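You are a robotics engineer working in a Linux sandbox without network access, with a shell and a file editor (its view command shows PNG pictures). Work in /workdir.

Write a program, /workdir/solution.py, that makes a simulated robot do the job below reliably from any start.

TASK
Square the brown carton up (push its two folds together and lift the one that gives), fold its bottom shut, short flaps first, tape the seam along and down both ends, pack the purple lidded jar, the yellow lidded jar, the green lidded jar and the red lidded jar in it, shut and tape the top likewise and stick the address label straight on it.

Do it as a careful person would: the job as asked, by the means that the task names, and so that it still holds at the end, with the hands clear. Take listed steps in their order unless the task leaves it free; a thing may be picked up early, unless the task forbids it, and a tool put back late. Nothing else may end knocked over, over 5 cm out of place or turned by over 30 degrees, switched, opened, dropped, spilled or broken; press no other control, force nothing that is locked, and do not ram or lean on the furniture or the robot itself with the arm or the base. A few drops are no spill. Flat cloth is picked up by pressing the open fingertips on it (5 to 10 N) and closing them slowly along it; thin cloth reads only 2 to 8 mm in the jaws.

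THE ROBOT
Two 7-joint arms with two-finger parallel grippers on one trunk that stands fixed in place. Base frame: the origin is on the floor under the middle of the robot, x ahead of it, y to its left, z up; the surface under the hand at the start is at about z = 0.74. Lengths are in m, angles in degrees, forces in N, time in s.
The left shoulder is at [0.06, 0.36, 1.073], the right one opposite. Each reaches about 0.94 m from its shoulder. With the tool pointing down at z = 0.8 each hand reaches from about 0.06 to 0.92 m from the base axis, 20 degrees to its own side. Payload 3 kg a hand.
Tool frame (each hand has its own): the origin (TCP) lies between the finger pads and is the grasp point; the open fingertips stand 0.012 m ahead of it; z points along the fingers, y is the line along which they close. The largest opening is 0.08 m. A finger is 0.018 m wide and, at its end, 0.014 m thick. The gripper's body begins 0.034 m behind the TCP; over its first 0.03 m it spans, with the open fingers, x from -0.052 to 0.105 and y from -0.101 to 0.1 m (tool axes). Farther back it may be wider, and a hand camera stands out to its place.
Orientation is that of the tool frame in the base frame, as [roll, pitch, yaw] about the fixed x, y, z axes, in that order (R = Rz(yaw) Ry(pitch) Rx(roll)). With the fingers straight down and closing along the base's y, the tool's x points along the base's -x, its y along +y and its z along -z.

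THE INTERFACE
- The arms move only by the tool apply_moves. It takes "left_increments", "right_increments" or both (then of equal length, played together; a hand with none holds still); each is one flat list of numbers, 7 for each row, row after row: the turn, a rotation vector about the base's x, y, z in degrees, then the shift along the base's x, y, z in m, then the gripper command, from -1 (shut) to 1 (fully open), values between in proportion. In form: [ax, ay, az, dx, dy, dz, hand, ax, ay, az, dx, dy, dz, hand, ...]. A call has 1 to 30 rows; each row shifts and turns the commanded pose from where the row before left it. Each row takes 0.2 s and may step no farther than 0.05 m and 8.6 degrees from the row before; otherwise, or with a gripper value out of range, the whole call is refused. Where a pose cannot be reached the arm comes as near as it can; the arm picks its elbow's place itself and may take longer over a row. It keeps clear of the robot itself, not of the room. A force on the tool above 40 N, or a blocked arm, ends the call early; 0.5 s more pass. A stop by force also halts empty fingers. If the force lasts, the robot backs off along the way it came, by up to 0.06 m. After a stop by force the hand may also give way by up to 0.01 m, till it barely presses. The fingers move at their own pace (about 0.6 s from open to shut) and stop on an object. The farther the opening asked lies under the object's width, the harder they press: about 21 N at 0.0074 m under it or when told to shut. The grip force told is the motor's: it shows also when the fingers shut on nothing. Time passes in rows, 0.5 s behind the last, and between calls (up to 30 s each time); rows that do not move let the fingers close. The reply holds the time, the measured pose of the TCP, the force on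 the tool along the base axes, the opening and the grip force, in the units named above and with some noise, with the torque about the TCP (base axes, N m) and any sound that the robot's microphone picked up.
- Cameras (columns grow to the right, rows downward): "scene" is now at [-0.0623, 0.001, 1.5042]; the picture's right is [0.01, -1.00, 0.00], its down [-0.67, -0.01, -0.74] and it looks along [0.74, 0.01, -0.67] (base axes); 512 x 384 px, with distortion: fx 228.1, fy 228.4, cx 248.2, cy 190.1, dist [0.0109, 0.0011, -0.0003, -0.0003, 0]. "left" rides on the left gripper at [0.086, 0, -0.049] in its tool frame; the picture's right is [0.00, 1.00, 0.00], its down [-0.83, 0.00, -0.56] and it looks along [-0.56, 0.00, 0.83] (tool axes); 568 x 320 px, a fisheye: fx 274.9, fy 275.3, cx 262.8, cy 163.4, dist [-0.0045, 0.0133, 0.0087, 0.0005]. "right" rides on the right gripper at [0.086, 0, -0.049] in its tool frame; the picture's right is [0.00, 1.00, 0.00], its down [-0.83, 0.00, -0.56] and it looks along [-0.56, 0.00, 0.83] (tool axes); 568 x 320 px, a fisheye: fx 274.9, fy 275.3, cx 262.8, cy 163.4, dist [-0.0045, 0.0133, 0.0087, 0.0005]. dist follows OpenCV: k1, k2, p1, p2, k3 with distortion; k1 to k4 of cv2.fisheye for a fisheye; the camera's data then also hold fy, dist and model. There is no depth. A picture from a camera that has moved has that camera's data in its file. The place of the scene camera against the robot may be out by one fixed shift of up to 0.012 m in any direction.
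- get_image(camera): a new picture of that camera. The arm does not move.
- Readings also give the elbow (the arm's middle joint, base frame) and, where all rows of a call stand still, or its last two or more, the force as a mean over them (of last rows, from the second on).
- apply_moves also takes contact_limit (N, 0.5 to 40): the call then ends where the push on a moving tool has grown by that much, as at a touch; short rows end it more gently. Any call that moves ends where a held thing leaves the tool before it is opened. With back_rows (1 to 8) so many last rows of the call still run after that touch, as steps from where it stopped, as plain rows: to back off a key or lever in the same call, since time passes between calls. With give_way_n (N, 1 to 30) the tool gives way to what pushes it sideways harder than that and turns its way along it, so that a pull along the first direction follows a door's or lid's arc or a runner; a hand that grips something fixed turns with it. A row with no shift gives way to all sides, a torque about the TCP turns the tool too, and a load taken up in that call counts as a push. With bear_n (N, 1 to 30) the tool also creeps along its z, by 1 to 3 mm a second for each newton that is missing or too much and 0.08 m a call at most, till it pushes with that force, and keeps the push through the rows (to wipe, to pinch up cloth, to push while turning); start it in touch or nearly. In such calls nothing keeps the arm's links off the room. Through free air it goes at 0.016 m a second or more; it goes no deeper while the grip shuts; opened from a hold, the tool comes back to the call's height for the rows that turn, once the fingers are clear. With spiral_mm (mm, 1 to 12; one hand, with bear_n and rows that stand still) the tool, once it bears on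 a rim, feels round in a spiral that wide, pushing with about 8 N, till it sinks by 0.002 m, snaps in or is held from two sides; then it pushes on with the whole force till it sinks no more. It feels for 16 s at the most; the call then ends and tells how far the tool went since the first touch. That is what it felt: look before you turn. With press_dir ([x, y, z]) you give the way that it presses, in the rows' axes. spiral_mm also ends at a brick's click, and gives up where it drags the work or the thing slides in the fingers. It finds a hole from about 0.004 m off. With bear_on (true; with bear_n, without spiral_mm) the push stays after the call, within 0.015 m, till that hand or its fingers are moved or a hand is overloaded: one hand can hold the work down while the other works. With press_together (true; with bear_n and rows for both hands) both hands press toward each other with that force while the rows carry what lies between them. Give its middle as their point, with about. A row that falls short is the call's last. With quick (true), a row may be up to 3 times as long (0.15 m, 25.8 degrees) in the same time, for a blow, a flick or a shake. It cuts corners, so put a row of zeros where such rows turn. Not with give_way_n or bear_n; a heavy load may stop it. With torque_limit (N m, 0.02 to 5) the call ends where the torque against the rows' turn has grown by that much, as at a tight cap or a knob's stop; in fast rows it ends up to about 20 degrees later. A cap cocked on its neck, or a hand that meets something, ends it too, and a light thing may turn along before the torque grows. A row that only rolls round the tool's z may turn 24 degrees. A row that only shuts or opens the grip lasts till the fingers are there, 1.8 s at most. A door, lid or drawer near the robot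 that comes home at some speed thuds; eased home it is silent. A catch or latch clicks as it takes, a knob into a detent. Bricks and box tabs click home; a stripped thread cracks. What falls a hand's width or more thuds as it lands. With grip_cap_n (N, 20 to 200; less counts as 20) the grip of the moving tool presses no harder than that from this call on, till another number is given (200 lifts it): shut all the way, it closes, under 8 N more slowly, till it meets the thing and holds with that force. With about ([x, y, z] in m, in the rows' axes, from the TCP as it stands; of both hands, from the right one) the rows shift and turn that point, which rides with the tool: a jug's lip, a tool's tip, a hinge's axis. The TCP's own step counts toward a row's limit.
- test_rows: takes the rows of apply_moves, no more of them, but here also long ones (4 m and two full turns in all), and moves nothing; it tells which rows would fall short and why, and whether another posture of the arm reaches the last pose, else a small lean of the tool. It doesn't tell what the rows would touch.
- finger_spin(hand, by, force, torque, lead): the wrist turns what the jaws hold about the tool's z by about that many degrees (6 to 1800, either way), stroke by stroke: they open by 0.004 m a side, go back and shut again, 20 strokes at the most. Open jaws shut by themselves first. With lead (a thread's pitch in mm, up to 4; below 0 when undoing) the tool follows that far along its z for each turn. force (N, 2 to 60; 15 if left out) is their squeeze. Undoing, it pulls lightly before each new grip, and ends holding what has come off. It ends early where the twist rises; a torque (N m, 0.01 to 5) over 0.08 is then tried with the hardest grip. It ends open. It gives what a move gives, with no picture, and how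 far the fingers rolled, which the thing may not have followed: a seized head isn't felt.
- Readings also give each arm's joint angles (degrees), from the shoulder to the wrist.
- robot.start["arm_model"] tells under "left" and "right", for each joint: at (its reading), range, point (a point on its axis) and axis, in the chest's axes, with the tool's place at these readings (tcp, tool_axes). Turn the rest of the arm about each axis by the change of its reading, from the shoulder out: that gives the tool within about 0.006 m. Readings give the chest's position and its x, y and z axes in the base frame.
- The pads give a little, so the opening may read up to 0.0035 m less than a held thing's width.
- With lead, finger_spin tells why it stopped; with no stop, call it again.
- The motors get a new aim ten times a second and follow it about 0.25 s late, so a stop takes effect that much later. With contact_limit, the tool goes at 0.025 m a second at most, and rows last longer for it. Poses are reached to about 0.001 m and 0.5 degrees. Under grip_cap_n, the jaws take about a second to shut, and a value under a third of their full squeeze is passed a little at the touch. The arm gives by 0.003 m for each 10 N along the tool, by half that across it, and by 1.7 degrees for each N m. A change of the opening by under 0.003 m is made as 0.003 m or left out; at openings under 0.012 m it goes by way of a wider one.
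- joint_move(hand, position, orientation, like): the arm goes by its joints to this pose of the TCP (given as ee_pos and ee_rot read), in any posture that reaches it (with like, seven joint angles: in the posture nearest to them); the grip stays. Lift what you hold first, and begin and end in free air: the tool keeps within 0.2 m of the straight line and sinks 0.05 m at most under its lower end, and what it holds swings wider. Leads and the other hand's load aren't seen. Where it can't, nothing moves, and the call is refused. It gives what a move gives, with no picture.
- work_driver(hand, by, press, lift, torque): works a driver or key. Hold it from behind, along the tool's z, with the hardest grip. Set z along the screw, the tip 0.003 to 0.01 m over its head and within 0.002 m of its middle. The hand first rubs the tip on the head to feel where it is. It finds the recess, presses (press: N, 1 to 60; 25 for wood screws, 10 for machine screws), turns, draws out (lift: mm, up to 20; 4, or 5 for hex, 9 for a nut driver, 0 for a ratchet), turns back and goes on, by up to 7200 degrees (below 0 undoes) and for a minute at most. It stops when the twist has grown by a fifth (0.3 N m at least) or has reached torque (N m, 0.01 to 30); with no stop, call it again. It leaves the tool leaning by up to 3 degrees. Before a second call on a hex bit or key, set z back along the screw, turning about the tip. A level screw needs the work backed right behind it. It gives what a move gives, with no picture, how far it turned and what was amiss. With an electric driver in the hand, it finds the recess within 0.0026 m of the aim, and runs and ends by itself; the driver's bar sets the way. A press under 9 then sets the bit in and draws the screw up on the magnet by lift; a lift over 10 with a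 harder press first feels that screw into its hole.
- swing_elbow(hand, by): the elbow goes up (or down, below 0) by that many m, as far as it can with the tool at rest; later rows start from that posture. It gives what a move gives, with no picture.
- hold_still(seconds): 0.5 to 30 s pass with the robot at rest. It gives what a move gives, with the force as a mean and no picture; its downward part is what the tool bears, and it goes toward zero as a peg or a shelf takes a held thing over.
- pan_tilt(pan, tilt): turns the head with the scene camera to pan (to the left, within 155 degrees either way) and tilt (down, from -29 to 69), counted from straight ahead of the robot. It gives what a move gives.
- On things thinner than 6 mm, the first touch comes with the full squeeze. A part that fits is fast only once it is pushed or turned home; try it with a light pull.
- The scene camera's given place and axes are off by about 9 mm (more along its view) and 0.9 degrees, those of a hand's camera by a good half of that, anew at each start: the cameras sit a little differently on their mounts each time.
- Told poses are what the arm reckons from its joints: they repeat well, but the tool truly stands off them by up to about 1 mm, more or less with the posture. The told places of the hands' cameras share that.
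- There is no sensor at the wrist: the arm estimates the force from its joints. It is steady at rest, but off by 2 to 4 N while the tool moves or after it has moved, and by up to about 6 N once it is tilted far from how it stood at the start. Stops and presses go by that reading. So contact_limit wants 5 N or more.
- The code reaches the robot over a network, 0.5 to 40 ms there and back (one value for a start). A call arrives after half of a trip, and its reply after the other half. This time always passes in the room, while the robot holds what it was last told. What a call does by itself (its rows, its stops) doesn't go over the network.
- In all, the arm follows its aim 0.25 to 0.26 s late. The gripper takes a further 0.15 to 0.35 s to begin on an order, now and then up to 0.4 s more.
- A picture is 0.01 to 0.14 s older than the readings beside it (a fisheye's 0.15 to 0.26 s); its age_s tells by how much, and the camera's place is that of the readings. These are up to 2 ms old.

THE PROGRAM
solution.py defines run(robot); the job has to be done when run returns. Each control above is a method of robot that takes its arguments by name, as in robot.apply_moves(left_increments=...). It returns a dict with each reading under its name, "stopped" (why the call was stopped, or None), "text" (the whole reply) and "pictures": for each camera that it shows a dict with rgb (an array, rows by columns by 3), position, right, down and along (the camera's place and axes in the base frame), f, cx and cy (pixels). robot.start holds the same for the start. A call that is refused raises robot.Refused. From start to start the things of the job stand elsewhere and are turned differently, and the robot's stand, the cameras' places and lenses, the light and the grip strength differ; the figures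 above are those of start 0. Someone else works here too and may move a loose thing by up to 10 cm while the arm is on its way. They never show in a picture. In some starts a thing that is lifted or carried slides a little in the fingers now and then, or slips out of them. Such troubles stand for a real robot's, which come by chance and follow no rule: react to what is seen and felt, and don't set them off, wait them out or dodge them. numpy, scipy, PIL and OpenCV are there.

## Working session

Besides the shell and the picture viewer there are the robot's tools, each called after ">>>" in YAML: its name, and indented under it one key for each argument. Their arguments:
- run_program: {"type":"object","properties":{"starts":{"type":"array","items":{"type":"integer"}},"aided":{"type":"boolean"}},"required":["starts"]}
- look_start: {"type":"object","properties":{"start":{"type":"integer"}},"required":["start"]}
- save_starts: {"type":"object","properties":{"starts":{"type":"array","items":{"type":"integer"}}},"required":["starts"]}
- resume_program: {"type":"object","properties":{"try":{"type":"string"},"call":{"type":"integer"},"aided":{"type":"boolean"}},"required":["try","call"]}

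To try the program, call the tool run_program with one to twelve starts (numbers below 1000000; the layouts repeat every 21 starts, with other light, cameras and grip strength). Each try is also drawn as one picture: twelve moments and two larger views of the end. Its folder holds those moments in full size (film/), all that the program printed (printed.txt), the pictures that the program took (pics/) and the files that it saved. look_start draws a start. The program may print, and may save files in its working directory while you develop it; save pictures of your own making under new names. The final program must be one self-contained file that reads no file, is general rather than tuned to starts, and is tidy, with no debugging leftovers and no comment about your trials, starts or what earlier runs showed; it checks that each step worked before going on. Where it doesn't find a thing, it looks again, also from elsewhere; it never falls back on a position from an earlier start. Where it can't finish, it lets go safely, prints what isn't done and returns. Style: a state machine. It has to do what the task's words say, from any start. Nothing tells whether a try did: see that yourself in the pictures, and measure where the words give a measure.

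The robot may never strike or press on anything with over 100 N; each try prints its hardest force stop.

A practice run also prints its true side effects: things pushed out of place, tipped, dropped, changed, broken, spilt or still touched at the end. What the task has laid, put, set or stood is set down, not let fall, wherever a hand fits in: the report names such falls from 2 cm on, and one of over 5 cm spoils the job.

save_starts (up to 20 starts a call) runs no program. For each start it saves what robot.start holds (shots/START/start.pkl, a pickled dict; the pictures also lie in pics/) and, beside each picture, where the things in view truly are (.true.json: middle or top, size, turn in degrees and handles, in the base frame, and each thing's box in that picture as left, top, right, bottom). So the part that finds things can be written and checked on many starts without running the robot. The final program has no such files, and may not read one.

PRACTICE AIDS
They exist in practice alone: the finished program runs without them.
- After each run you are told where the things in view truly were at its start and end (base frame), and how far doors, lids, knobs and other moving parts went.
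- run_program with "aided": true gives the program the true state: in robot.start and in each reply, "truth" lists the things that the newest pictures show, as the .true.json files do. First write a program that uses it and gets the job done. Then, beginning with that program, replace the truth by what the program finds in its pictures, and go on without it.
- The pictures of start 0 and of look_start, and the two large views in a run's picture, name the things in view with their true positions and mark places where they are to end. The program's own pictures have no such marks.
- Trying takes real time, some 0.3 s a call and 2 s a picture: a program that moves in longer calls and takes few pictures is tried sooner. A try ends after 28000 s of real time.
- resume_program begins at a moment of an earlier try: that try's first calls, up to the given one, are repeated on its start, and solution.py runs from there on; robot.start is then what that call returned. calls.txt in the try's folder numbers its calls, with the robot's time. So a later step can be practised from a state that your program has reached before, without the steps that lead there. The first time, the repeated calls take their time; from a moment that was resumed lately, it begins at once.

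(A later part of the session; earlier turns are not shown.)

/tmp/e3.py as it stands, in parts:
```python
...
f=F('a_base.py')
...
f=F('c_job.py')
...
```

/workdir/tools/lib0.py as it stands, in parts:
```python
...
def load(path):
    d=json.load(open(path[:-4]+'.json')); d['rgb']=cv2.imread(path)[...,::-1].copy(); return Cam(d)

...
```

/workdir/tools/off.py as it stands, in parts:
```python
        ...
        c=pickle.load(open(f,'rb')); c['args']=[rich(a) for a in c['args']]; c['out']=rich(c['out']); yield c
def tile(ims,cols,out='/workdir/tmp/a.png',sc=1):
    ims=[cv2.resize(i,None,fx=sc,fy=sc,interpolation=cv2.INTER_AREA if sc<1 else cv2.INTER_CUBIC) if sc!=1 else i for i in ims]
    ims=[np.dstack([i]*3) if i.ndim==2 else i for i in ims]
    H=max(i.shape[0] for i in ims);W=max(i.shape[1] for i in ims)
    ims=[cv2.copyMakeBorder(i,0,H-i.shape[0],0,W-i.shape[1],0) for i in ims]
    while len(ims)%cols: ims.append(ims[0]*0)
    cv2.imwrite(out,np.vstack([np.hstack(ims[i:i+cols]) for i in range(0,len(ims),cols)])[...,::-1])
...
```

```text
truly, at the start (base frame, m): brown carton middle [0.727, 0.029, 0.742], turned -88.0 degrees; purple lidded jar middle [0.76, 0.312, 0.782], turned -96.0 degrees; brown carton inside top [0.683, 0.028, 0.813], turned -88.0 degrees; yellow lidded jar middle [0.763, 0.222, 0.782], turned -78.0 degrees; green lidded jar middle [0.846, 0.315, 0.782], turned -83.0 degrees; red lidded jar middle [0.849, 0.225, 0.782], turned -100.0 degrees; address label middle [0.818, -0.289, 0.815], turned -99.0 degrees; brown carton back bottom flap middle [0.646, -0.114, 0.751], turned to 0.0 degrees (shut 90.0, open 0.0); parcel board middle [0.804, 0.269, 0.745], turned -88.0 degrees; brown carton back wall middle [0.732, -0.111, 0.751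], turned to 178.0 degrees (shut 90.0, open 0.0); brown carton front bottom flap middle [0.641, 0.026, 0.742], turned to 0.0 degrees (shut 90.0, open 0.0); brown carton left bottom flap middle [0.644, 0.051, 0.748], turned to 0.0 degrees (shut 90.0, open 0.0); brown carton left wall middle [0.726, 0.054, 0.748], turned to 2.0 degrees (shut 90.0, open 0.0); brown carton back top flap middle [0.819, -0.108, 0.751], turned to 0.0 degrees (shut 90.0, open 0.0); label feeder middle [0.844, -0.293, 0.777], turned -99.0 degrees; brown carton left top flap middle [0.809, 0.057, 0.748], turned to 0.0 degrees (shut 90.0, open 0.0)
truly, at the end (base frame, m): brown carton middle [0.629, -0.11, 0.792], turned 171.0 degrees; address label middle [0.634, -0.065, 0.845], turned -98.0 degrees; brown carton front top flap middle [0.634, -0.074, 0.843], turned to 90.3 degrees (shut 90.0, open 0.0); brown carton right top flap middle [0.577, -0.027, 0.839], turned to 89.9 degrees (shut 90.0, open 0.0); brown carton right wall middle [0.541, -0.023, 0.792], turned to 87.4 degrees (shut 90.0, open 0.0); brown carton left top flap middle [0.697, -0.049, 0.839], turned to 89.9 degrees (shut 90.0, open 0.0); brown carton back top flap middle [0.639, -0.002, 0.843], turned to 90.2 degrees (shut 90.0, open 0.0); brown carton back wall middle [0.645, 0.033, 0.792], turned to 92.6 degrees (shut 90.0, open 0.0); red tape gun middle [0.753, -0.426, 0.769], turned 10.0 degrees; brown carton left wall middle [0.733, -0.053, 0.792], turned to 87.4 degrees (shut 90.0, open 0.0); parcel board middle [0.804, 0.269, 0.745], turned -88.0 degrees; label feeder middle [0.844, -0.293, 0.777], turned -99.0 degrees
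truly, parts that move: brown carton back bottom flap turns from 90 (shut) to 0 (open) degrees: 0 at the start, -87.8 to 90.3 on the way, 90 at the end; brown carton back wall turns from 90 (shut) to 0 (open) degrees: 178 at the start, 46.4 to 178 on the way, 92.6 at the end; brown carton front bottom flap turns from 90 (shut) to 0 (open) degrees: 0 at the start, -88.9 to 90.3 on the way, 90 at the end; brown carton left bottom flap turns from 90 (shut) to 0 (open) degrees: 0 at the start, 0 to 103.2 on the way, 89.7 at the end; brown carton left wall turns from 90 (shut) to 0 (open) degrees: 2 at the start, 2 to 90.5 on the way, 87.4 at the end; brown carton back top flap turns from 90 (shut) to 0 (open) degrees: 0 at the start, -117.9 to 90.3 on the way, 90.2 at the end; brown carton left top flap turns from 90 (shut) to 0 (open) degrees: 0 at the start, -102.5 to 101 on the way, 89.9 at the end; brown carton right bottom flap turns from 90 (shut) to 0 (open) degrees: -0 at the start, -0 to 101.3 on the way, 89.7 at the end

start 94: the program ran to its end; ended at 929 s after 502 calls; force stops 0; side effects: none; picture: runs/096_start94/film.png
truly, at the start (base frame, m): brown carton middle [0.712, 0.002, 0.742], turned -111.0 degrees; purple lidded jar middle [0.772, 0.286, 0.782], turned -100.0 degrees; brown carton inside top [0.67, 0.018, 0.813], turned -111.0 degrees; yellow lidded jar middle [0.769, 0.196, 0.782], turned -82.0 degrees; green lidded jar middle [0.858, 0.283, 0.782], turned -87.0 degrees; red lidded jar middle [0.855, 0.193, 0.782], turned -104.0 degrees; address label middle [0.852, -0.276, 0.815], turned -87.0 degrees; brown carton back bottom flap middle [0.581, -0.098, 0.751], turned to 0.0 degrees (shut 90.0, open 0.0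); brown carton back wall middle [0.662, -0.128, 0.751], turned to 178.0 degrees (shut 90.0, open 0.0); brown carton front bottom flap middle [0.631, 0.033, 0.742], turned to 0.0 degrees (shut 90.0, open 0.0); brown carton back top flap middle [0.743, -0.159, 0.751], turned to 0.0 degrees (shut 90.0, open 0.0); brown carton left bottom flap middle [0.644, 0.055, 0.748], turned to 0.0 degrees (shut 90.0, open 0.0); brown carton left wall middle [0.721, 0.026, 0.748], turned to 2.0 degrees (shut 90.0, open 0.0); brown carton front top flap middle [0.792, -0.029, 0.742], turned to 0.0 degrees (shut 90.0, open 0.0); brown carton left top flap middle [0.798, -0.004, 0.748], turned to 0.0 degrees (shut 90.0, open 0.0)
truly, at the end (base frame, m): brown carton middle [0.631, -0.106, 0.792], turned 172.0 degrees; address label middle [0.634, -0.063, 0.845], turned -97.0 degrees; brown carton front top flap middle [0.637, -0.071, 0.843], turned to 90.3 degrees (shut 90.0, open 0.0); brown carton right top flap middle [0.578, -0.024, 0.839], turned to 89.9 degrees (shut 90.0, open 0.0); brown carton right wall middle [0.543, -0.021, 0.792], turned to 87.6 degrees (shut 90.0, open 0.0); brown carton left top flap middle [0.699, -0.045, 0.839], turned to 89.9 degrees (shut 90.0, open 0.0); brown carton back top flap middle [0.641, 0.002, 0.843], turned to 90.2 degrees (shut 90.0, open 0.0); brown carton back wall middle [0.646, 0.037, 0.792], turned to 92.4 degrees (shut 90.0, open 0.0); red tape gun middle [0.755, -0.444, 0.769], turned 19.0 degrees; brown carton left wall middle [0.735, -0.048, 0.792], turned to 87.6 degrees (shut 90.0, open 0.0); parcel board middle [0.813, 0.24, 0.745], turned -92.0 degrees
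truly, parts that move: brown carton back bottom flap turns from 90 (shut) to 0 (open) degrees: 0 at the start, -88.4 to 90.5 on the way, 90 at the end; brown carton back wall turns from 90 (shut) to 0 (open) degrees: 178 at the start, 47.2 to 178 on the way, 92.4 at the end; brown carton front bottom flap turns from 90 (shut) to 0 (open) degrees: 0 at the start, -86.8 to 90.3 on the way, 90 at the end; brown carton back top flap turns from 90 (shut) to 0 (open) degrees: 0 at the start, -117.9 to 90.3 on the way, 90.2 at the end; brown carton left bottom flap turns from 90 (shut) to 0 (open) degrees: 0 at the start, 0 to 103.8 on the way, 89.7 at the end; brown carton left wall turns from 90 (shut) to 0 (open) degrees: 2 at the start, 2 to 88.9 on the way, 87.6 at the end; brown carton front top flap turns from 90 (shut) to 0 (open) degrees: 0 at the start, -117.5 to 90.3 on the way, 90.3 at the end; brown carton left top flap turns from 90 (shut) to 0 (open) degrees: 0 at the start, -100 to 101.1 on the way, 89.9 at the end

start 95: the program ran to its end; ended at 919 s after 505 calls; force stops 0; side effects: none; picture: runs/096_start95/film.png
truly, at the start (base frame, m): brown carton middle [0.742, 0.018, 0.742], turned -88.0 degrees; purple lidded jar middle [0.761, 0.285, 0.782], turned -100.0 degrees; brown carton inside top [0.697, 0.016, 0.813], turned -88.0 degrees; yellow lidded jar middle [0.757, 0.195, 0.782], turned -82.0 degrees; green lidded jar middle [0.846, 0.282, 0.782], turned -87.0 degrees; red lidded jar middle [0.843, 0.192, 0.782], turned -104.0 degrees; address label middle [0.822, -0.276, 0.815], turned -92.0 degrees; brown carton back bottom flap middle [0.661, -0.125, 0.751], turned to 0.0 degrees (shut 90.0, open 0.0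); brown carton front bottom flap middle [0.655, 0.014, 0.742], turned to 0.0 degrees (shut 90.0, open 0.0); brown carton left bottom flap middle [0.658, 0.04, 0.748], turned to 0.0 degrees (shut 90.0, open 0.0); brown carton back wall middle [0.747, -0.122, 0.751], turned to 178.0 degrees (shut 90.0, open 0.0); parcel board middle [0.802, 0.238, 0.745], turned -92.0 degrees; brown carton left wall middle [0.741, 0.043, 0.748], turned to 2.0 degrees (shut 90.0, open 0.0); brown carton back top flap middle [0.834, -0.118, 0.751], turned to 0.0 degrees (shut 90.0, open 0.0); label feeder middle [0.848, -0.277, 0.777], turned -92.0 degrees
truly, at the end (base frame, m): brown carton middle [0.631, -0.106, 0.792], turned 171.0 degrees; address label middle [0.635, -0.061, 0.845], turned -99.0 degrees; brown carton front top flap middle [0.636, -0.071, 0.843], turned to 90.3 degrees (shut 90.0, open 0.0); brown carton right top flap middle [0.578, -0.024, 0.839], turned to 89.9 degrees (shut 90.0, open 0.0); brown carton right wall middle [0.543, -0.02, 0.792], turned to 87.7 degrees (shut 90.0, open 0.0); brown carton left top flap middle [0.699, -0.045, 0.839], turned to 89.9 degrees (shut 90.0, open 0.0); brown carton back top flap middle [0.642, 0.001, 0.843], turned to 90.2 degrees (shut 90.0, open 0.0); brown carton back wall middle [0.647, 0.036, 0.792], turned to 92.3 degrees (shut 90.0, open 0.0); brown carton left wall middle [0.735, -0.049, 0.792], turned to 87.7 degrees (shut 90.0, open 0.0); red tape gun middle [0.764, -0.463, 0.769], turned 2.0 degrees; parcel board middle [0.802, 0.238, 0.745], turned -92.0 degrees; label feeder middle [0.848, -0.277, 0.777], turned -92.0 degrees
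truly, parts that move: brown carton back bottom flap turns from 90 (shut) to 0 (open) degrees: 0 at the start, -88.4 to 90.5 on the way, 90 at the end; brown carton front bottom flap turns from 90 (shut) to 0 (open) degrees: 0 at the start, -88.6 to 90.3 on the way, 90 at the end; brown carton left bottom flap turns from 90 (shut) to 0 (open) degrees: 0 at the start, 0 to 104.2 on the way, 89.7 at the end; brown carton back wall turns from 90 (shut) to 0 (open) degrees: 178 at the start, 45.9 to 178 on the way, 92.3 at the end; brown carton left wall turns from 90 (shut) to 0 (open) degrees: 2 at the start, 2 to 134.1 on the way, 87.7 at the end; brown carton back top flap turns from 90 (shut) to 0 (open) degrees: 0 at the start, -118.4 to 90.5 on the way, 90.2 at the end; brown carton right bottom flap turns from 90 (shut) to 0 (open) degrees: -0 at the start, -0 to 100.1 on the way, 89.7 at the end; brown carton right wall turns from 90 (shut) to 0 (open) degrees: 2 at the start, 2 to 134.1 on the way, 87.7 at the end
```

View /workdir/runs/096_start84/film.png

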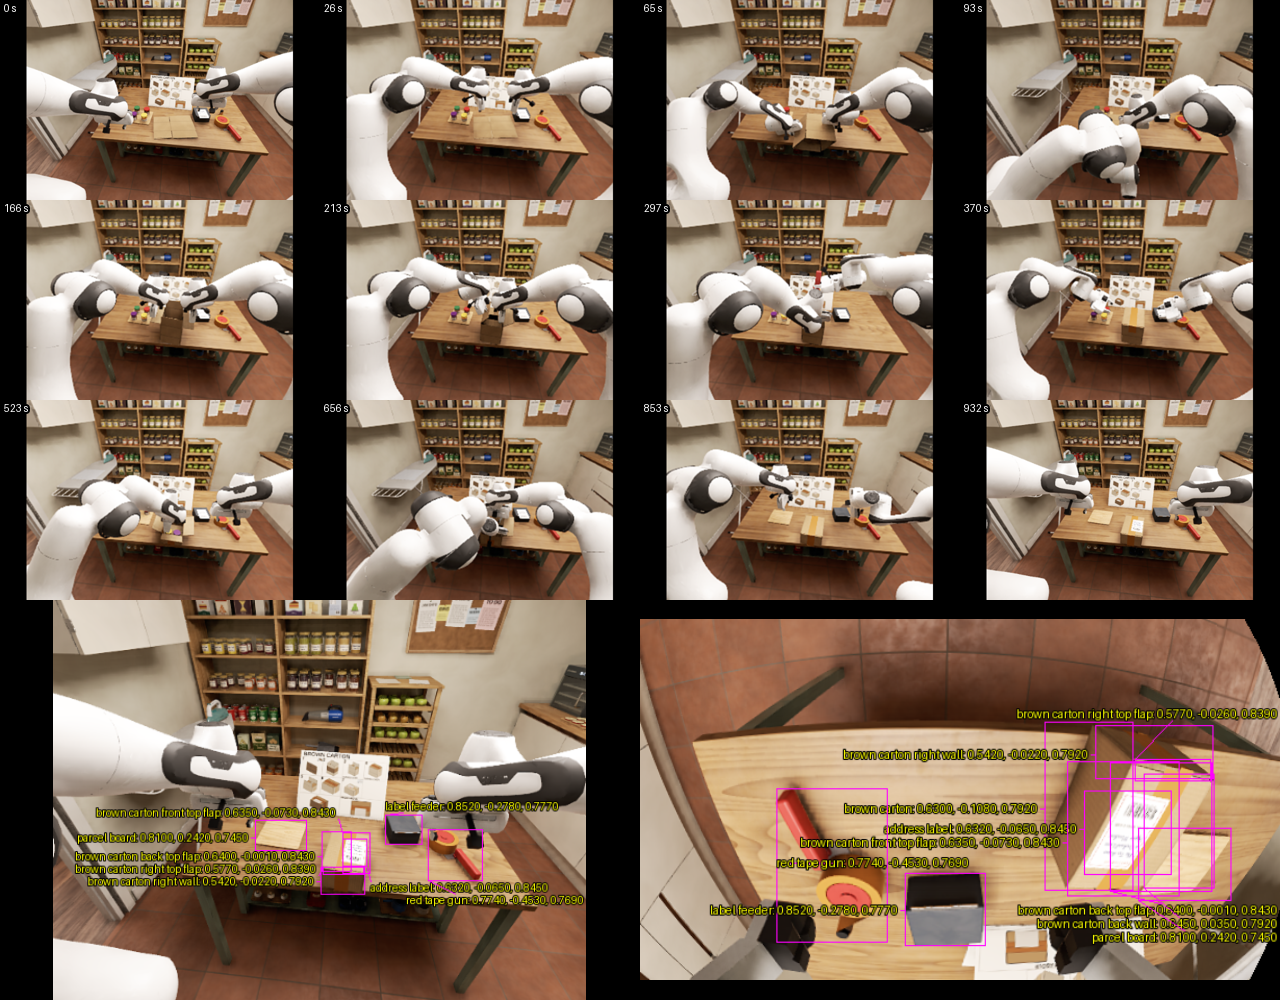

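```bash
cd /workdir; ls runs/096_start84/film; ls runs/096_start84/pics | wc -l; grep -n get_image runs/096_start84/calls.txt | awk '{print $1,$2,$3,$4,$5,$6}' | tr '\n' ';' | cut -c1-3000
```

```text
00_0s.png
01_26s.png
02_65s.png
03_93s.png
04_166s.png
05_213s.png
06_297s.png
07_370s.png
08_523s.png
09_656s.png
10_853s.png
11_932s.png
180
3:3 3.1 s get_image  ;4:4 3.1 s get_image  ;7:7 6.7 s get_image  ;8:8 6.7 s get_image  ;11:11 11.0 s get_image  ;12:12 11.0 s get_image  ;15:15 14.5 s get_image  ;16:16 14.5 s get_image  ;19:19 17.8 s get_image  ;20:20 17.8 s get_image  ;23:23 27.2 s get_image  ;24:24 27.2 s get_image  ;30:30 43.7 s get_image  ;31:31 43.7 s get_image  ;53:53 76.3 s get_image  ;54:54 76.3 s get_image  ;66:66 124.8 s get_image  ;77:77 146.8 s get_image  ;78:78 146.8 s get_image  ;90:90 170.5 s get_image  ;91:91 170.5 s get_image  ;102:102 197.9 s get_image  ;103:103 197.9 s get_image  ;131:131 244.6 s get_image  ;132:132 244.6 s get_image  ;140:140 257.1 s get_image  ;143:143 260.6 s get_image  ;150:150 276.7 s get_image  ;152:152 277.8 s get_image  ;154:154 279.3 s get_image  ;156:156 281.2 s get_image  ;158:158 282.3 s get_image  ;162:162 288.8 s get_image  ;191:191 339.4 s get_image  ;194:194 344.3 s get_image  ;195:195 344.3 s get_image  ;198:198 349.6 s get_image  ;199:199 349.6 s get_image  ;203:203 355.2 s get_image  ;204:204 355.2 s get_image  ;223:223 400.4 s get_image  ;224:224 400.4 s get_image  ;236:236 423.2 s get_image  ;237:237 423.2 s get_image  ;249:249 450.5 s get_image  ;250:250 450.5 s get_image  ;254:254 460.1 s get_image  ;257:257 464.2 s get_image  ;272:272 491.6 s get_image  ;273:273 491.6 s get_image  ;277:277 501.0 s get_image  ;280:280 504.5 s get_image  ;295:295 531.6 s get_image  ;296:296 531.6 s get_image  ;300:300 541.2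 s get_image  ;303:303 544.9 s get_image  ;318:318 572.6 s get_image  ;319:319 572.6 s get_image  ;323:323 582.0 s get_image  ;326:326 585.5 s get_image  ;341:341 613.1 s get_image  ;342:342 613.1 s get_image  ;352:352 636.4 s get_image  ;353:353 636.4 s get_image  ;364:364 662.4 s get_image  ;365:365 662.4 s get_image  ;393:393 711.8 s get_image  ;394:394 711.8 s get_image  ;402:402 724.9 s get_image  ;405:405 727.5 s get_image  ;412:412 742.8 s get_image  ;414:414 744.7 s get_image  ;416:416 746.0 s get_image  ;418:418 747.7 s get_image  ;420:420 748.6 s get_image  ;424:424 755.4 s get_image  ;453:453 808.7 s get_image  ;456:456 813.9 s get_image  ;457:457 813.9 s get_image  ;460:460 819.0 s get_image  ;461:461 819.0 s get_image  ;465:465 825.1 s get_image  ;466:466 825.2 s get_image  ;469:469 829.4 s get_image  ;474:474 840.4 s get_image  ;502:502 928.4 s get_image  ;503:503 928.4 s get_image  ;
```

```bash
cd /workdir; ls runs/096_start84/pics | grep png | tr '\n' ' '; cat runs/096_start84/pics/$(ls runs/096_start84/pics | grep json | tail -1); for s in 84 85 86 87 88 89 90 91 92 93 94 95; do echo -n "$(ls runs/096_start$s/pics | grep -c png) "; done; tail -3 runs/096_start84/printed.txt
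```

```text
000_left.png 000_right.png 000_scene.png 003_left.png 004_right.png 008_left.png 009_right.png 013_left.png 014_right.png 017_left.png 018_right.png 022_left.png 023_right.png 027_left.png 028_right.png 036_left.png 037_right.png 065_left.png 066_right.png 081_right.png 095_left.png 096_right.png 110_left.png 111_right.png 124_left.png 125_right.png 157_left.png 158_right.png 167_right.png 170_right.png 178_right.png 180_right.png 182_right.png 185_right.png 187_right.png 191_right.png 223_right.png 226_left.png 227_right.png 231_left.png 232_right.png 236_left.png 237_right.png 258_left.png 259_right.png 272_left.png 273_right.png 286_left.png 287_right.png 291_left.png 294_left.png 310_left.png 311_right.png 316_left.png 319_left.png 335_left.png 336_right.png 340_left.png 343_left.png 359_left.png 360_right.png 364_left.png 368_left.png 383_left.png 384_right.png 395_left.png 396_right.png 408_left.png 409_right.png 438_left.png 439_right.png 447_right.png 451_right.png 458_right.png 460_right.png 462_right.png 464_right.png 466_right.png 470_right.png 501_right.png 504_left.png 505_right.png 508_left.png 509_right.png 513_left.png 514_right.png 517_right.png 522_right.png 552_left.png 553_right.png {"position": [0.5831, -0.2094, 1.0265], "right": [-0.9899, 0.1418, 0.0007], "down": [0.1104, 0.7681, 0.6308], "along": [0.089, 0.6244, -0.776], "f": 274.9, "cx": 262.8, "cy": 163.4, "fy": 275.3, "dist": [-0.0045, 0.0133, 0.0087, 0.0005], "model": "fisheye", "age_s": 0.2}90 90 90 90 92 90 92 90 90 90 90 90 
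```

```bash
cd /workdir; cat > tools/proof.py <<'EOF'
#!/usr/bin/env python3
"""proof.py RUN s1 s2 ... : per start, bottom tape near/far, jars, top tape near/far, label (for runs without setbacks)"""
import sys,glob,json,cv2,numpy as np
run=int(sys.argv[1]); rows=[]
def crop(f,pt,r=0.135,size=200):
    j=json.load(open(f[:-3]+'json')); im=cv2.imread(f)
    A=np.column_stack([j['right'],j['down'],j['along']]); e=np.array(j['position'])
    z=np.array(pt)-e; d=np.linalg.norm(z); z/=d
    x=np.cross(z,[0,0,1.]); x/=np.linalg.norm(x); y=np.cross(z,x)
    g=np.linspace(-r/d,r/d,size); R=(z+g[None,:,None]*x+g[:,None,None]*y)@A
    a=np.hypot(R[...,0],R[...,1]); t=np.arctan2(a,R[...,2]); s=t*np.polyval([*j['dist'][::-1],1],t*t)/a
    return cv2.remap(im,(R[...,0]*s*j['f']+j['cx']).astype('f4'),(R[...,1]*s*j['fy']+j['cy']).astype('f4'),cv2.INTER_LINEAR)
for s in sys.argv[2:]:
    fs=sorted(glob.glob(f'/workdir/runs/{run:03d}_start{s}/pics/*.png'),key=lambda f:int(f.split('/')[-1].split('_')[0]))
    P=[json.load(open(f[:-3]+'json')) for f in fs]
    # the pair of pictures from over both ends of the seam
    ends=[i for i in range(3,len(fs)-1) if 'left' in fs[i] and 'right' in fs[i+1] and P[i]['along'][0]>0.4 and P[i+1]['along'][0]<-0.3 and abs(P[i]['position'][1])<0.1]
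    jar=[i for i in range(len(fs)) if 'left' in fs[i] and 'left' in fs[i-1] and P[i]['position'][1]>0.12 and P[i]['position'][2]<0.96 and i>ends[0]][-1]
    lo,hi=ends[0],ends[-1]
    ims=[crop(fs[lo],(.60,-.03,.89),.11),crop(fs[lo+1],(.70,-.04,.89),.11),crop(fs[jar+1],(.64,-.035,.81),.12),crop(fs[hi],(.59,-.03,.825),.11),crop(fs[hi+1],(.69,-.04,.825),.11),crop(fs[-1],(.637,-.04,.84),.125)]
    row=np.hstack(ims); cv2.putText(row,s,(3,16),0,0.6,(0,255,255),2); rows.append(row)
cv2.imwrite('/workdir/tmp/a.png',np.vstack(rows))
EOF
python3 tools/proof.py 96 84 85 86 87 88 89 && cp tmp/a.png tmp/p1.png; python3 tools/proof.py 96 90 91 92 93 94 95 && cp tmp/a.png tmp/p2.png
```

```text
(no output)
```

View /workdir/tmp/p1.png

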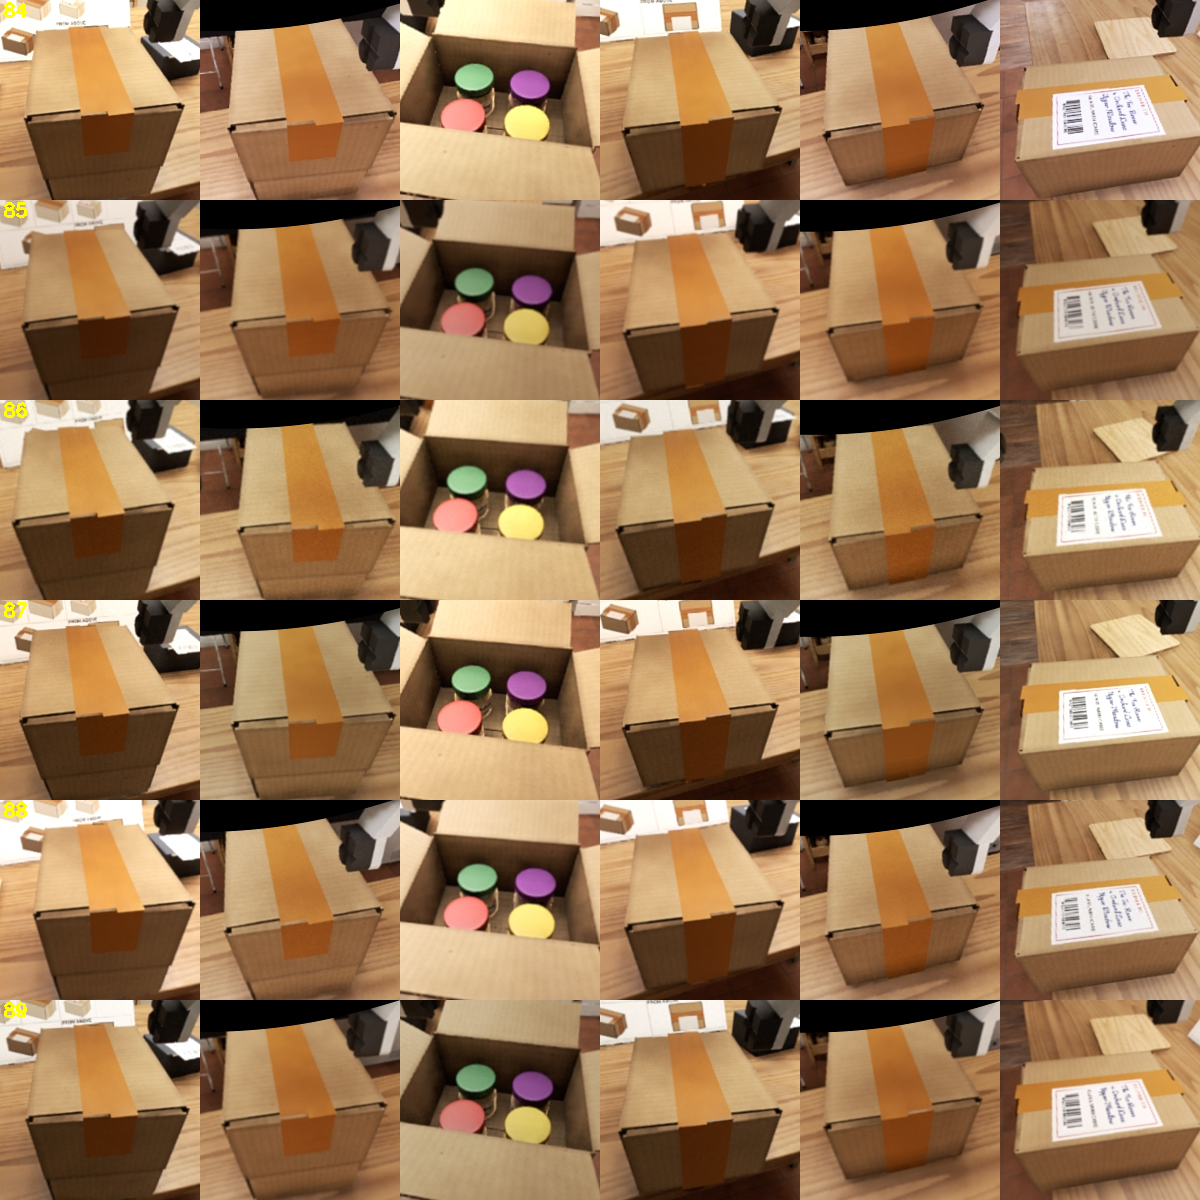

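View /workdir/tmp/p2.png

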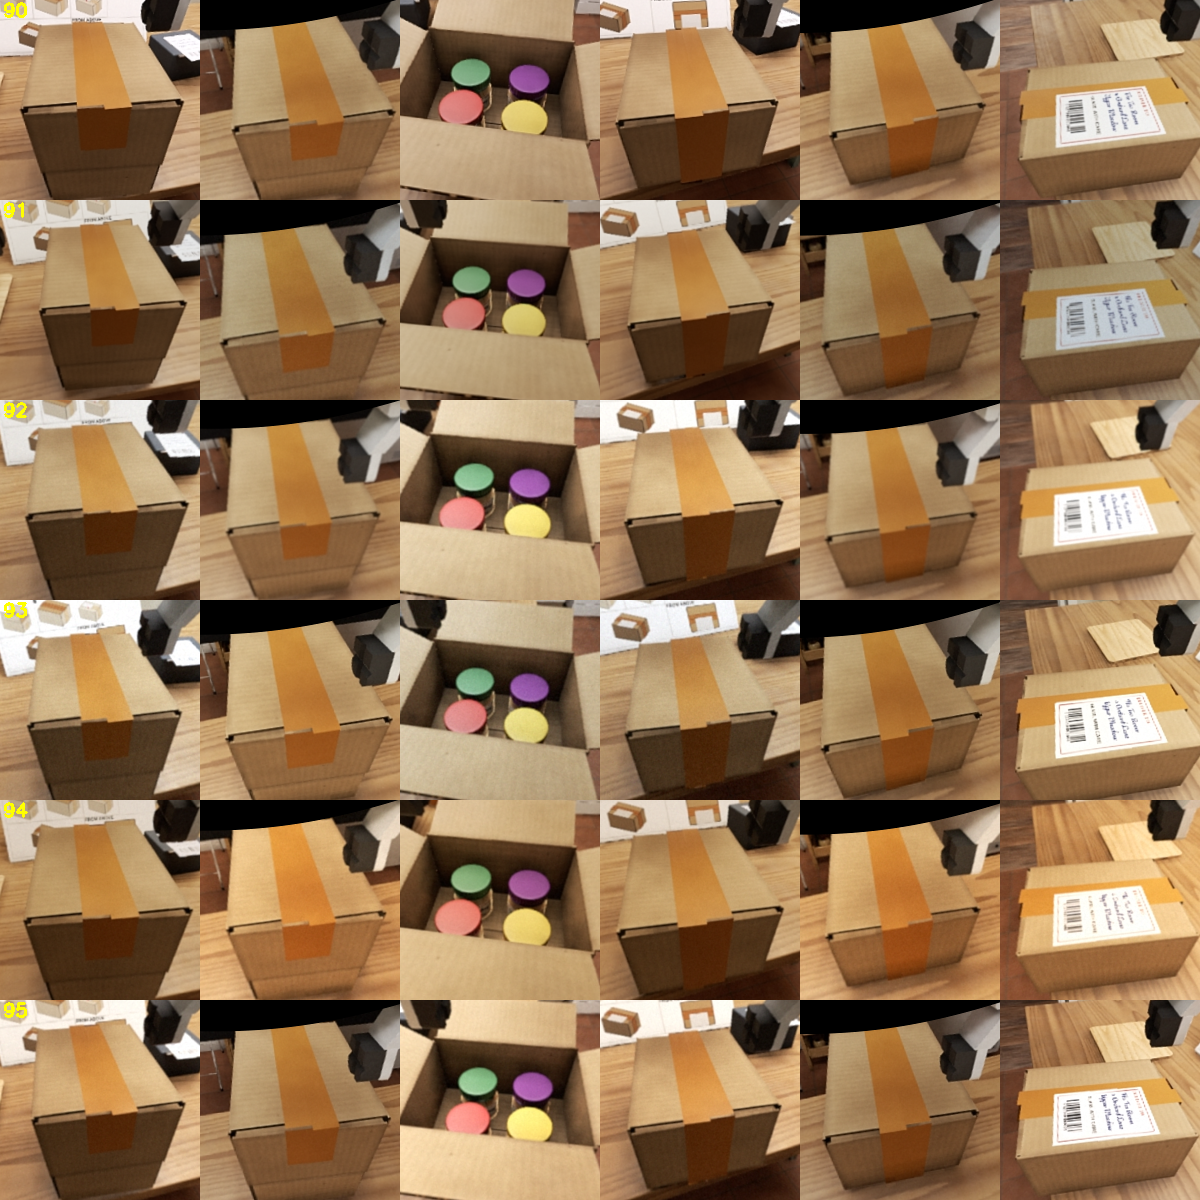

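>>> run_program:
  starts: [96,97,98,99,100,101,102,103,104,105,106,107]
  aided: false

```text
start 96: the program ran to its end; ended at 947 s after 512 calls; force stops 0; side effects: none; picture: runs/097_start96/film.png
truly, at the start (base frame, m): brown carton middle [0.736, 0.008, 0.742], turned -91.0 degrees; purple lidded jar middle [0.78, 0.314, 0.782], turned -116.0 degrees; brown carton inside top [0.691, 0.008, 0.813], turned -91.0 degrees; yellow lidded jar middle [0.752, 0.229, 0.782], turned -98.0 degrees; green lidded jar middle [0.862, 0.288, 0.782], turned -103.0 degrees; red lidded jar middle [0.834, 0.202, 0.782], turned -120.0 degrees; address label middle [0.84, -0.289, 0.815], turned -95.0 degrees; brown carton back bottom flap middle [0.646, -0.131, 0.751], turned to 0.0 degrees (shut 90.0, open 0.0); brown carton right bottom flap middle [0.65, -0.156, 0.744], turned to -0.0 degrees (shut 90.0, open 0.0); brown carton back wall middle [0.733, -0.132, 0.751], turned to 178.0 degrees (shut 90.0, open 0.0); brown carton front bottom flap middle [0.649, 0.009, 0.742], turned to 0.0 degrees (shut 90.0, open 0.0); brown carton left bottom flap middle [0.654, 0.034, 0.748], turned to 0.0 degrees (shut 90.0, open 0.0); brown carton back top flap middle [0.819, -0.134, 0.751], turned to 0.0 degrees (shut 90.0, open 0.0); brown carton left wall middle [0.736, 0.033, 0.748], turned to 2.0 degrees (shut 90.0, open 0.0); label feeder middle [0.866, -0.291, 0.777], turned -95.0 degrees; red tape gun middle [0.745, -0.425, 0.769], turned 10.0 degrees
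truly, at the end (base frame, m): brown carton middle [0.632, -0.109, 0.792], turned 172.0 degrees; address label middle [0.633, -0.064, 0.845], turned -98.0 degrees; brown carton front top flap middle [0.637, -0.073, 0.843], turned to 90.3 degrees (shut 90.0, open 0.0); brown carton right top flap middle [0.578, -0.027, 0.839], turned to 89.9 degrees (shut 90.0, open 0.0); brown carton right wall middle [0.543, -0.024, 0.792], turned to 87.6 degrees (shut 90.0, open 0.0); brown carton left top flap middle [0.699, -0.047, 0.839], turned to 89.9 degrees (shut 90.0, open 0.0); brown carton back top flap middle [0.641, -0.001, 0.843], turned to 90.2 degrees (shut 90.0, open 0.0); brown carton back wall middle [0.645, 0.034, 0.792], turned to 92.4 degrees (shut 90.0, open 0.0); red tape gun middle [0.753, -0.423, 0.769], turned 10.0 degrees; brown carton left wall middle [0.735, -0.05, 0.792], turned to 87.6 degrees (shut 90.0, open 0.0); parcel board middle [0.807, 0.258, 0.745], turned -108.0 degrees
truly, parts that move: brown carton back bottom flap turns from 90 (shut) to 0 (open) degrees: 0 at the start, -88.1 to 90.5 on the way, 90 at the end; brown carton right bottom flap turns from 90 (shut) to 0 (open) degrees: -0 at the start, -0 to 99.8 on the way, 89.7 at the end; brown carton back wall turns from 90 (shut) to 0 (open) degrees: 178 at the start, 46.7 to 178 on the way, 92.4 at the end; brown carton front bottom flap turns from 90 (shut) to 0 (open) degrees: 0 at the start, -88.7 to 90.3 on the way, 90 at the end; brown carton left bottom flap turns from 90 (shut) to 0 (open) degrees: 0 at the start, 0 to 103.9 on the way, 89.7 at the end; brown carton back top flap turns from 90 (shut) to 0 (open) degrees: 0 at the start, -117.7 to 90.3 on the way, 90.2 at the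 end; brown carton left wall turns from 90 (shut) to 0 (open) degrees: 2 at the start, 2 to 89.6 on the way, 87.6 at the end; brown carton right wall turns from 90 (shut) to 0 (open) degrees: 2 at the start, 2 to 133.3 on the way, 87.6 at the end

start 97: the program ran to its end; ended at 1050 s after 596 calls; force stops 0; side effects: none; picture: runs/097_start97/film.png
truly, at the start (base frame, m): brown carton middle [0.724, 0.005, 0.742], turned -101.0 degrees; purple lidded jar middle [0.766, 0.316, 0.782], turned -115.0 degrees; brown carton inside top [0.68, 0.014, 0.813], turned -101.0 degrees; yellow lidded jar middle [0.739, 0.23, 0.782], turned -97.0 degrees; green lidded jar middle [0.848, 0.29, 0.782], turned -102.0 degrees; red lidded jar middle [0.821, 0.204, 0.782], turned -119.0 degrees; address label middle [0.834, -0.292, 0.815], turned -90.0 degrees; brown carton back bottom flap middle [0.613, -0.116, 0.751], turned to 0.0 degrees (shut 90.0, open 0.0); brown carton back wall middle [0.698, -0.132, 0.751], turned to 178.0 degrees (shut 90.0, open 0.0); brown carton front bottom flap middle [0.639, 0.022, 0.742], turned to 0.0 degrees (shut 90.0, open 0.0); brown carton back top flap middle [0.782, -0.148, 0.751], turned to 0.0 degrees (shut 90.0, open 0.0); brown carton left bottom flap middle [0.648, 0.045, 0.748], turned to 0.0 degrees (shut 90.0, open 0.0); brown carton left wall middle [0.729, 0.03, 0.748], turned to 2.0 degrees (shut 90.0, open 0.0); brown carton front top flap middle [0.809, -0.011, 0.742], turned to 0.0 degrees (shut 90.0, open 0.0); brown carton left top flap middle [0.81, 0.015, 0.748], turned to 0.0 degrees (shut 90.0, open 0.0); label feeder middle [0.86, -0.292, 0.777], turned -90.0 degrees
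truly, at the end (base frame, m): brown carton middle [0.634, -0.108, 0.792], turned 173.0 degrees; address label middle [0.636, -0.065, 0.845], turned -97.0 degrees; brown carton front top flap middle [0.638, -0.073, 0.843], turned to 90.3 degrees (shut 90.0, open 0.0); brown carton right top flap middle [0.58, -0.028, 0.839], turned to 89.9 degrees (shut 90.0, open 0.0); brown carton left top flap middle [0.701, -0.045, 0.839], turned to 89.9 degrees (shut 90.0, open 0.0); brown carton right wall middle [0.544, -0.024, 0.792], turned to 88.1 degrees (shut 90.0, open 0.0); brown carton back top flap middle [0.643, 0.0, 0.843], turned to 90.3 degrees (shut 90.0, open 0.0); brown carton back wall middle [0.647, 0.035, 0.792], turned to 91.9 degrees (shut 90.0, open 0.0); red tape gun middle [0.751, -0.425, 0.769], turned 10.0 degrees; parcel board middle [0.793, 0.26, 0.745], turned -107.0 degrees; brown carton left wall middle [0.737, -0.048, 0.792], turned to 88.1 degrees (shut 90.0, open 0.0); label feeder middle [0.86, -0.292, 0.777], turned -90.0 degrees
truly, parts that move: brown carton back bottom flap turns from 90 (shut) to 0 (open) degrees: 0 at the start, -88.4 to 90.3 on the way, 90 at the end; brown carton back wall turns from 90 (shut) to 0 (open) degrees: 178 at the start, 47.1 to 178 on the way, 91.9 at the end; brown carton front bottom flap turns from 90 (shut) to 0 (open) degrees: 0 at the start, -89.3 to 90.3 on the way, 90 at the end; brown carton back top flap turns from 90 (shut) to 0 (open) degrees: 0 at the start, -118.8 to 90.6 on the way, 90.3 at the end; brown carton left bottom flap turns from 90 (shut) to 0 (open) degrees: 0 at the start, 0 to 103.7 on the way, 89.7 at the end; brown carton left wall turns from 90 (shut) to 0 (open) degrees: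 2 at the start, 2 to 89.4 on the way, 88.1 at the end; brown carton front top flap turns from 90 (shut) to 0 (open) degrees: 0 at the start, -117.7 to 90.3 on the way, 90.3 at the end; brown carton left top flap turns from 90 (shut) to 0 (open) degrees: 0 at the start, -100 to 100.4 on the way, 89.9 at the end
Setback in smooth_label: it found no way there; nothing moved
Setback in fetch_label: the label is no longer where it was
Setback in fetch_label: the label is no longer where it was
Setback in fetch_label: the label is no longer where it was
Setback in fetch_label: the label is no longer where it was
Setback in recover: it found no way there; nothing moved
Setback in fetch_label: the label is no longer where it was
Not done: sticking the label on straight

start 98: the program ran to its end; ended at 921 s after 500 calls; force stops 0; side effects: none; picture: runs/097_start98/film.png
truly, at the start (base frame, m): brown carton middle [0.728, 0.019, 0.742], turned -101.0 degrees; purple lidded jar middle [0.762, 0.29, 0.782], turned -98.0 degrees; brown carton inside top [0.684, 0.028, 0.813], turned -101.0 degrees; yellow lidded jar middle [0.762, 0.2, 0.782], turned -80.0 degrees; green lidded jar middle [0.848, 0.29, 0.782], turned -85.0 degrees; red lidded jar middle [0.848, 0.2, 0.782], turned -102.0 degrees; address label middle [0.85, -0.278, 0.815], turned -96.0 degrees; brown carton back wall middle [0.7, -0.118, 0.751], turned to 178.0 degrees (shut 90.0, open 0.0); brown carton back bottom flap middle [0.615, -0.101, 0.751], turned to 0.0 degrees (shut 90.0, open 0.0); brown carton right bottom flap middle [0.614, -0.127, 0.744], turned to -0.0 degrees (shut 90.0, open 0.0); brown carton back top flap middle [0.784, -0.136, 0.751], turned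 to 0.0 degrees (shut 90.0, open 0.0); brown carton front bottom flap middle [0.643, 0.036, 0.742], turned to 0.0 degrees (shut 90.0, open 0.0); brown carton left wall middle [0.733, 0.043, 0.748], turned to 2.0 degrees (shut 90.0, open 0.0); brown carton left bottom flap middle [0.652, 0.06, 0.748], turned to 0.0 degrees (shut 90.0, open 0.0); brown carton front top flap middle [0.812, 0.001, 0.742], turned to 0.0 degrees (shut 90.0, open 0.0); label feeder middle [0.876, -0.281, 0.777], turned -96.0 degrees
truly, at the end (base frame, m): brown carton middle [0.635, -0.109, 0.792], turned 172.0 degrees; address label middle [0.636, -0.064, 0.845], turned -98.0 degrees; brown carton front top flap middle [0.64, -0.074, 0.843], turned to 90.3 degrees (shut 90.0, open 0.0); brown carton right top flap middle [0.582, -0.028, 0.839], turned to 89.9 degrees (shut 90.0, open 0.0); brown carton right wall middle [0.546, -0.025, 0.792], turned to 87.8 degrees (shut 90.0, open 0.0); brown carton left top flap middle [0.703, -0.047, 0.839], turned to 89.9 degrees (shut 90.0, open 0.0); brown carton back top flap middle [0.644, -0.002, 0.843], turned to 90.2 degrees (shut 90.0, open 0.0); brown carton back wall middle [0.649, 0.034, 0.792], turned to 92.2 degrees (shut 90.0, open 0.0); red tape gun middle [0.762, -0.44, 0.769], turned -6.0 degrees; brown carton left wall middle [0.738, -0.051, 0.792], turned to 87.8 degrees (shut 90.0, open 0.0); parcel board middle [0.805, 0.245, 0.745], turned -90.0 degrees
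truly, parts that move: brown carton back wall turns from 90 (shut) to 0 (open) degrees: 178 at the start, 46.3 to 178 on the way, 92.2 at the end; brown carton back bottom flap turns from 90 (shut) to 0 (open) degrees: 0 at the start, -88.9 to 90.5 on the way, 90 at the end; brown carton right bottom flap turns from 90 (shut) to 0 (open) degrees: -0 at the start, -0 to 100 on the way, 89.7 at the end; brown carton back top flap turns from 90 (shut) to 0 (open) degrees: 0 at the start, -118.4 to 90.5 on the way, 90.2 at the end; brown carton front bottom flap turns from 90 (shut) to 0 (open) degrees: 0 at the start, -88.3 to 90.3 on the way, 90 at the end; brown carton left wall turns from 90 (shut) to 0 (open) degrees: 2 at the start, 2 to 89.8 on the way, 87.8 at the end; brown carton left bottom flap turns from 90 (shut) to 0 (open) degrees: 0 at the start, 0 to 104.4 on the way, 89.7 at the end; brown carton front top flap turns from 90 (shut) to 0 (open) degrees: 0 at the start, -118.4 to 90.3 on the way, 90.3 at the end

start 99: the program ran to its end; ended at 914 s after 501 calls; force stops 0; side effects: none; picture: runs/097_start99/film.png
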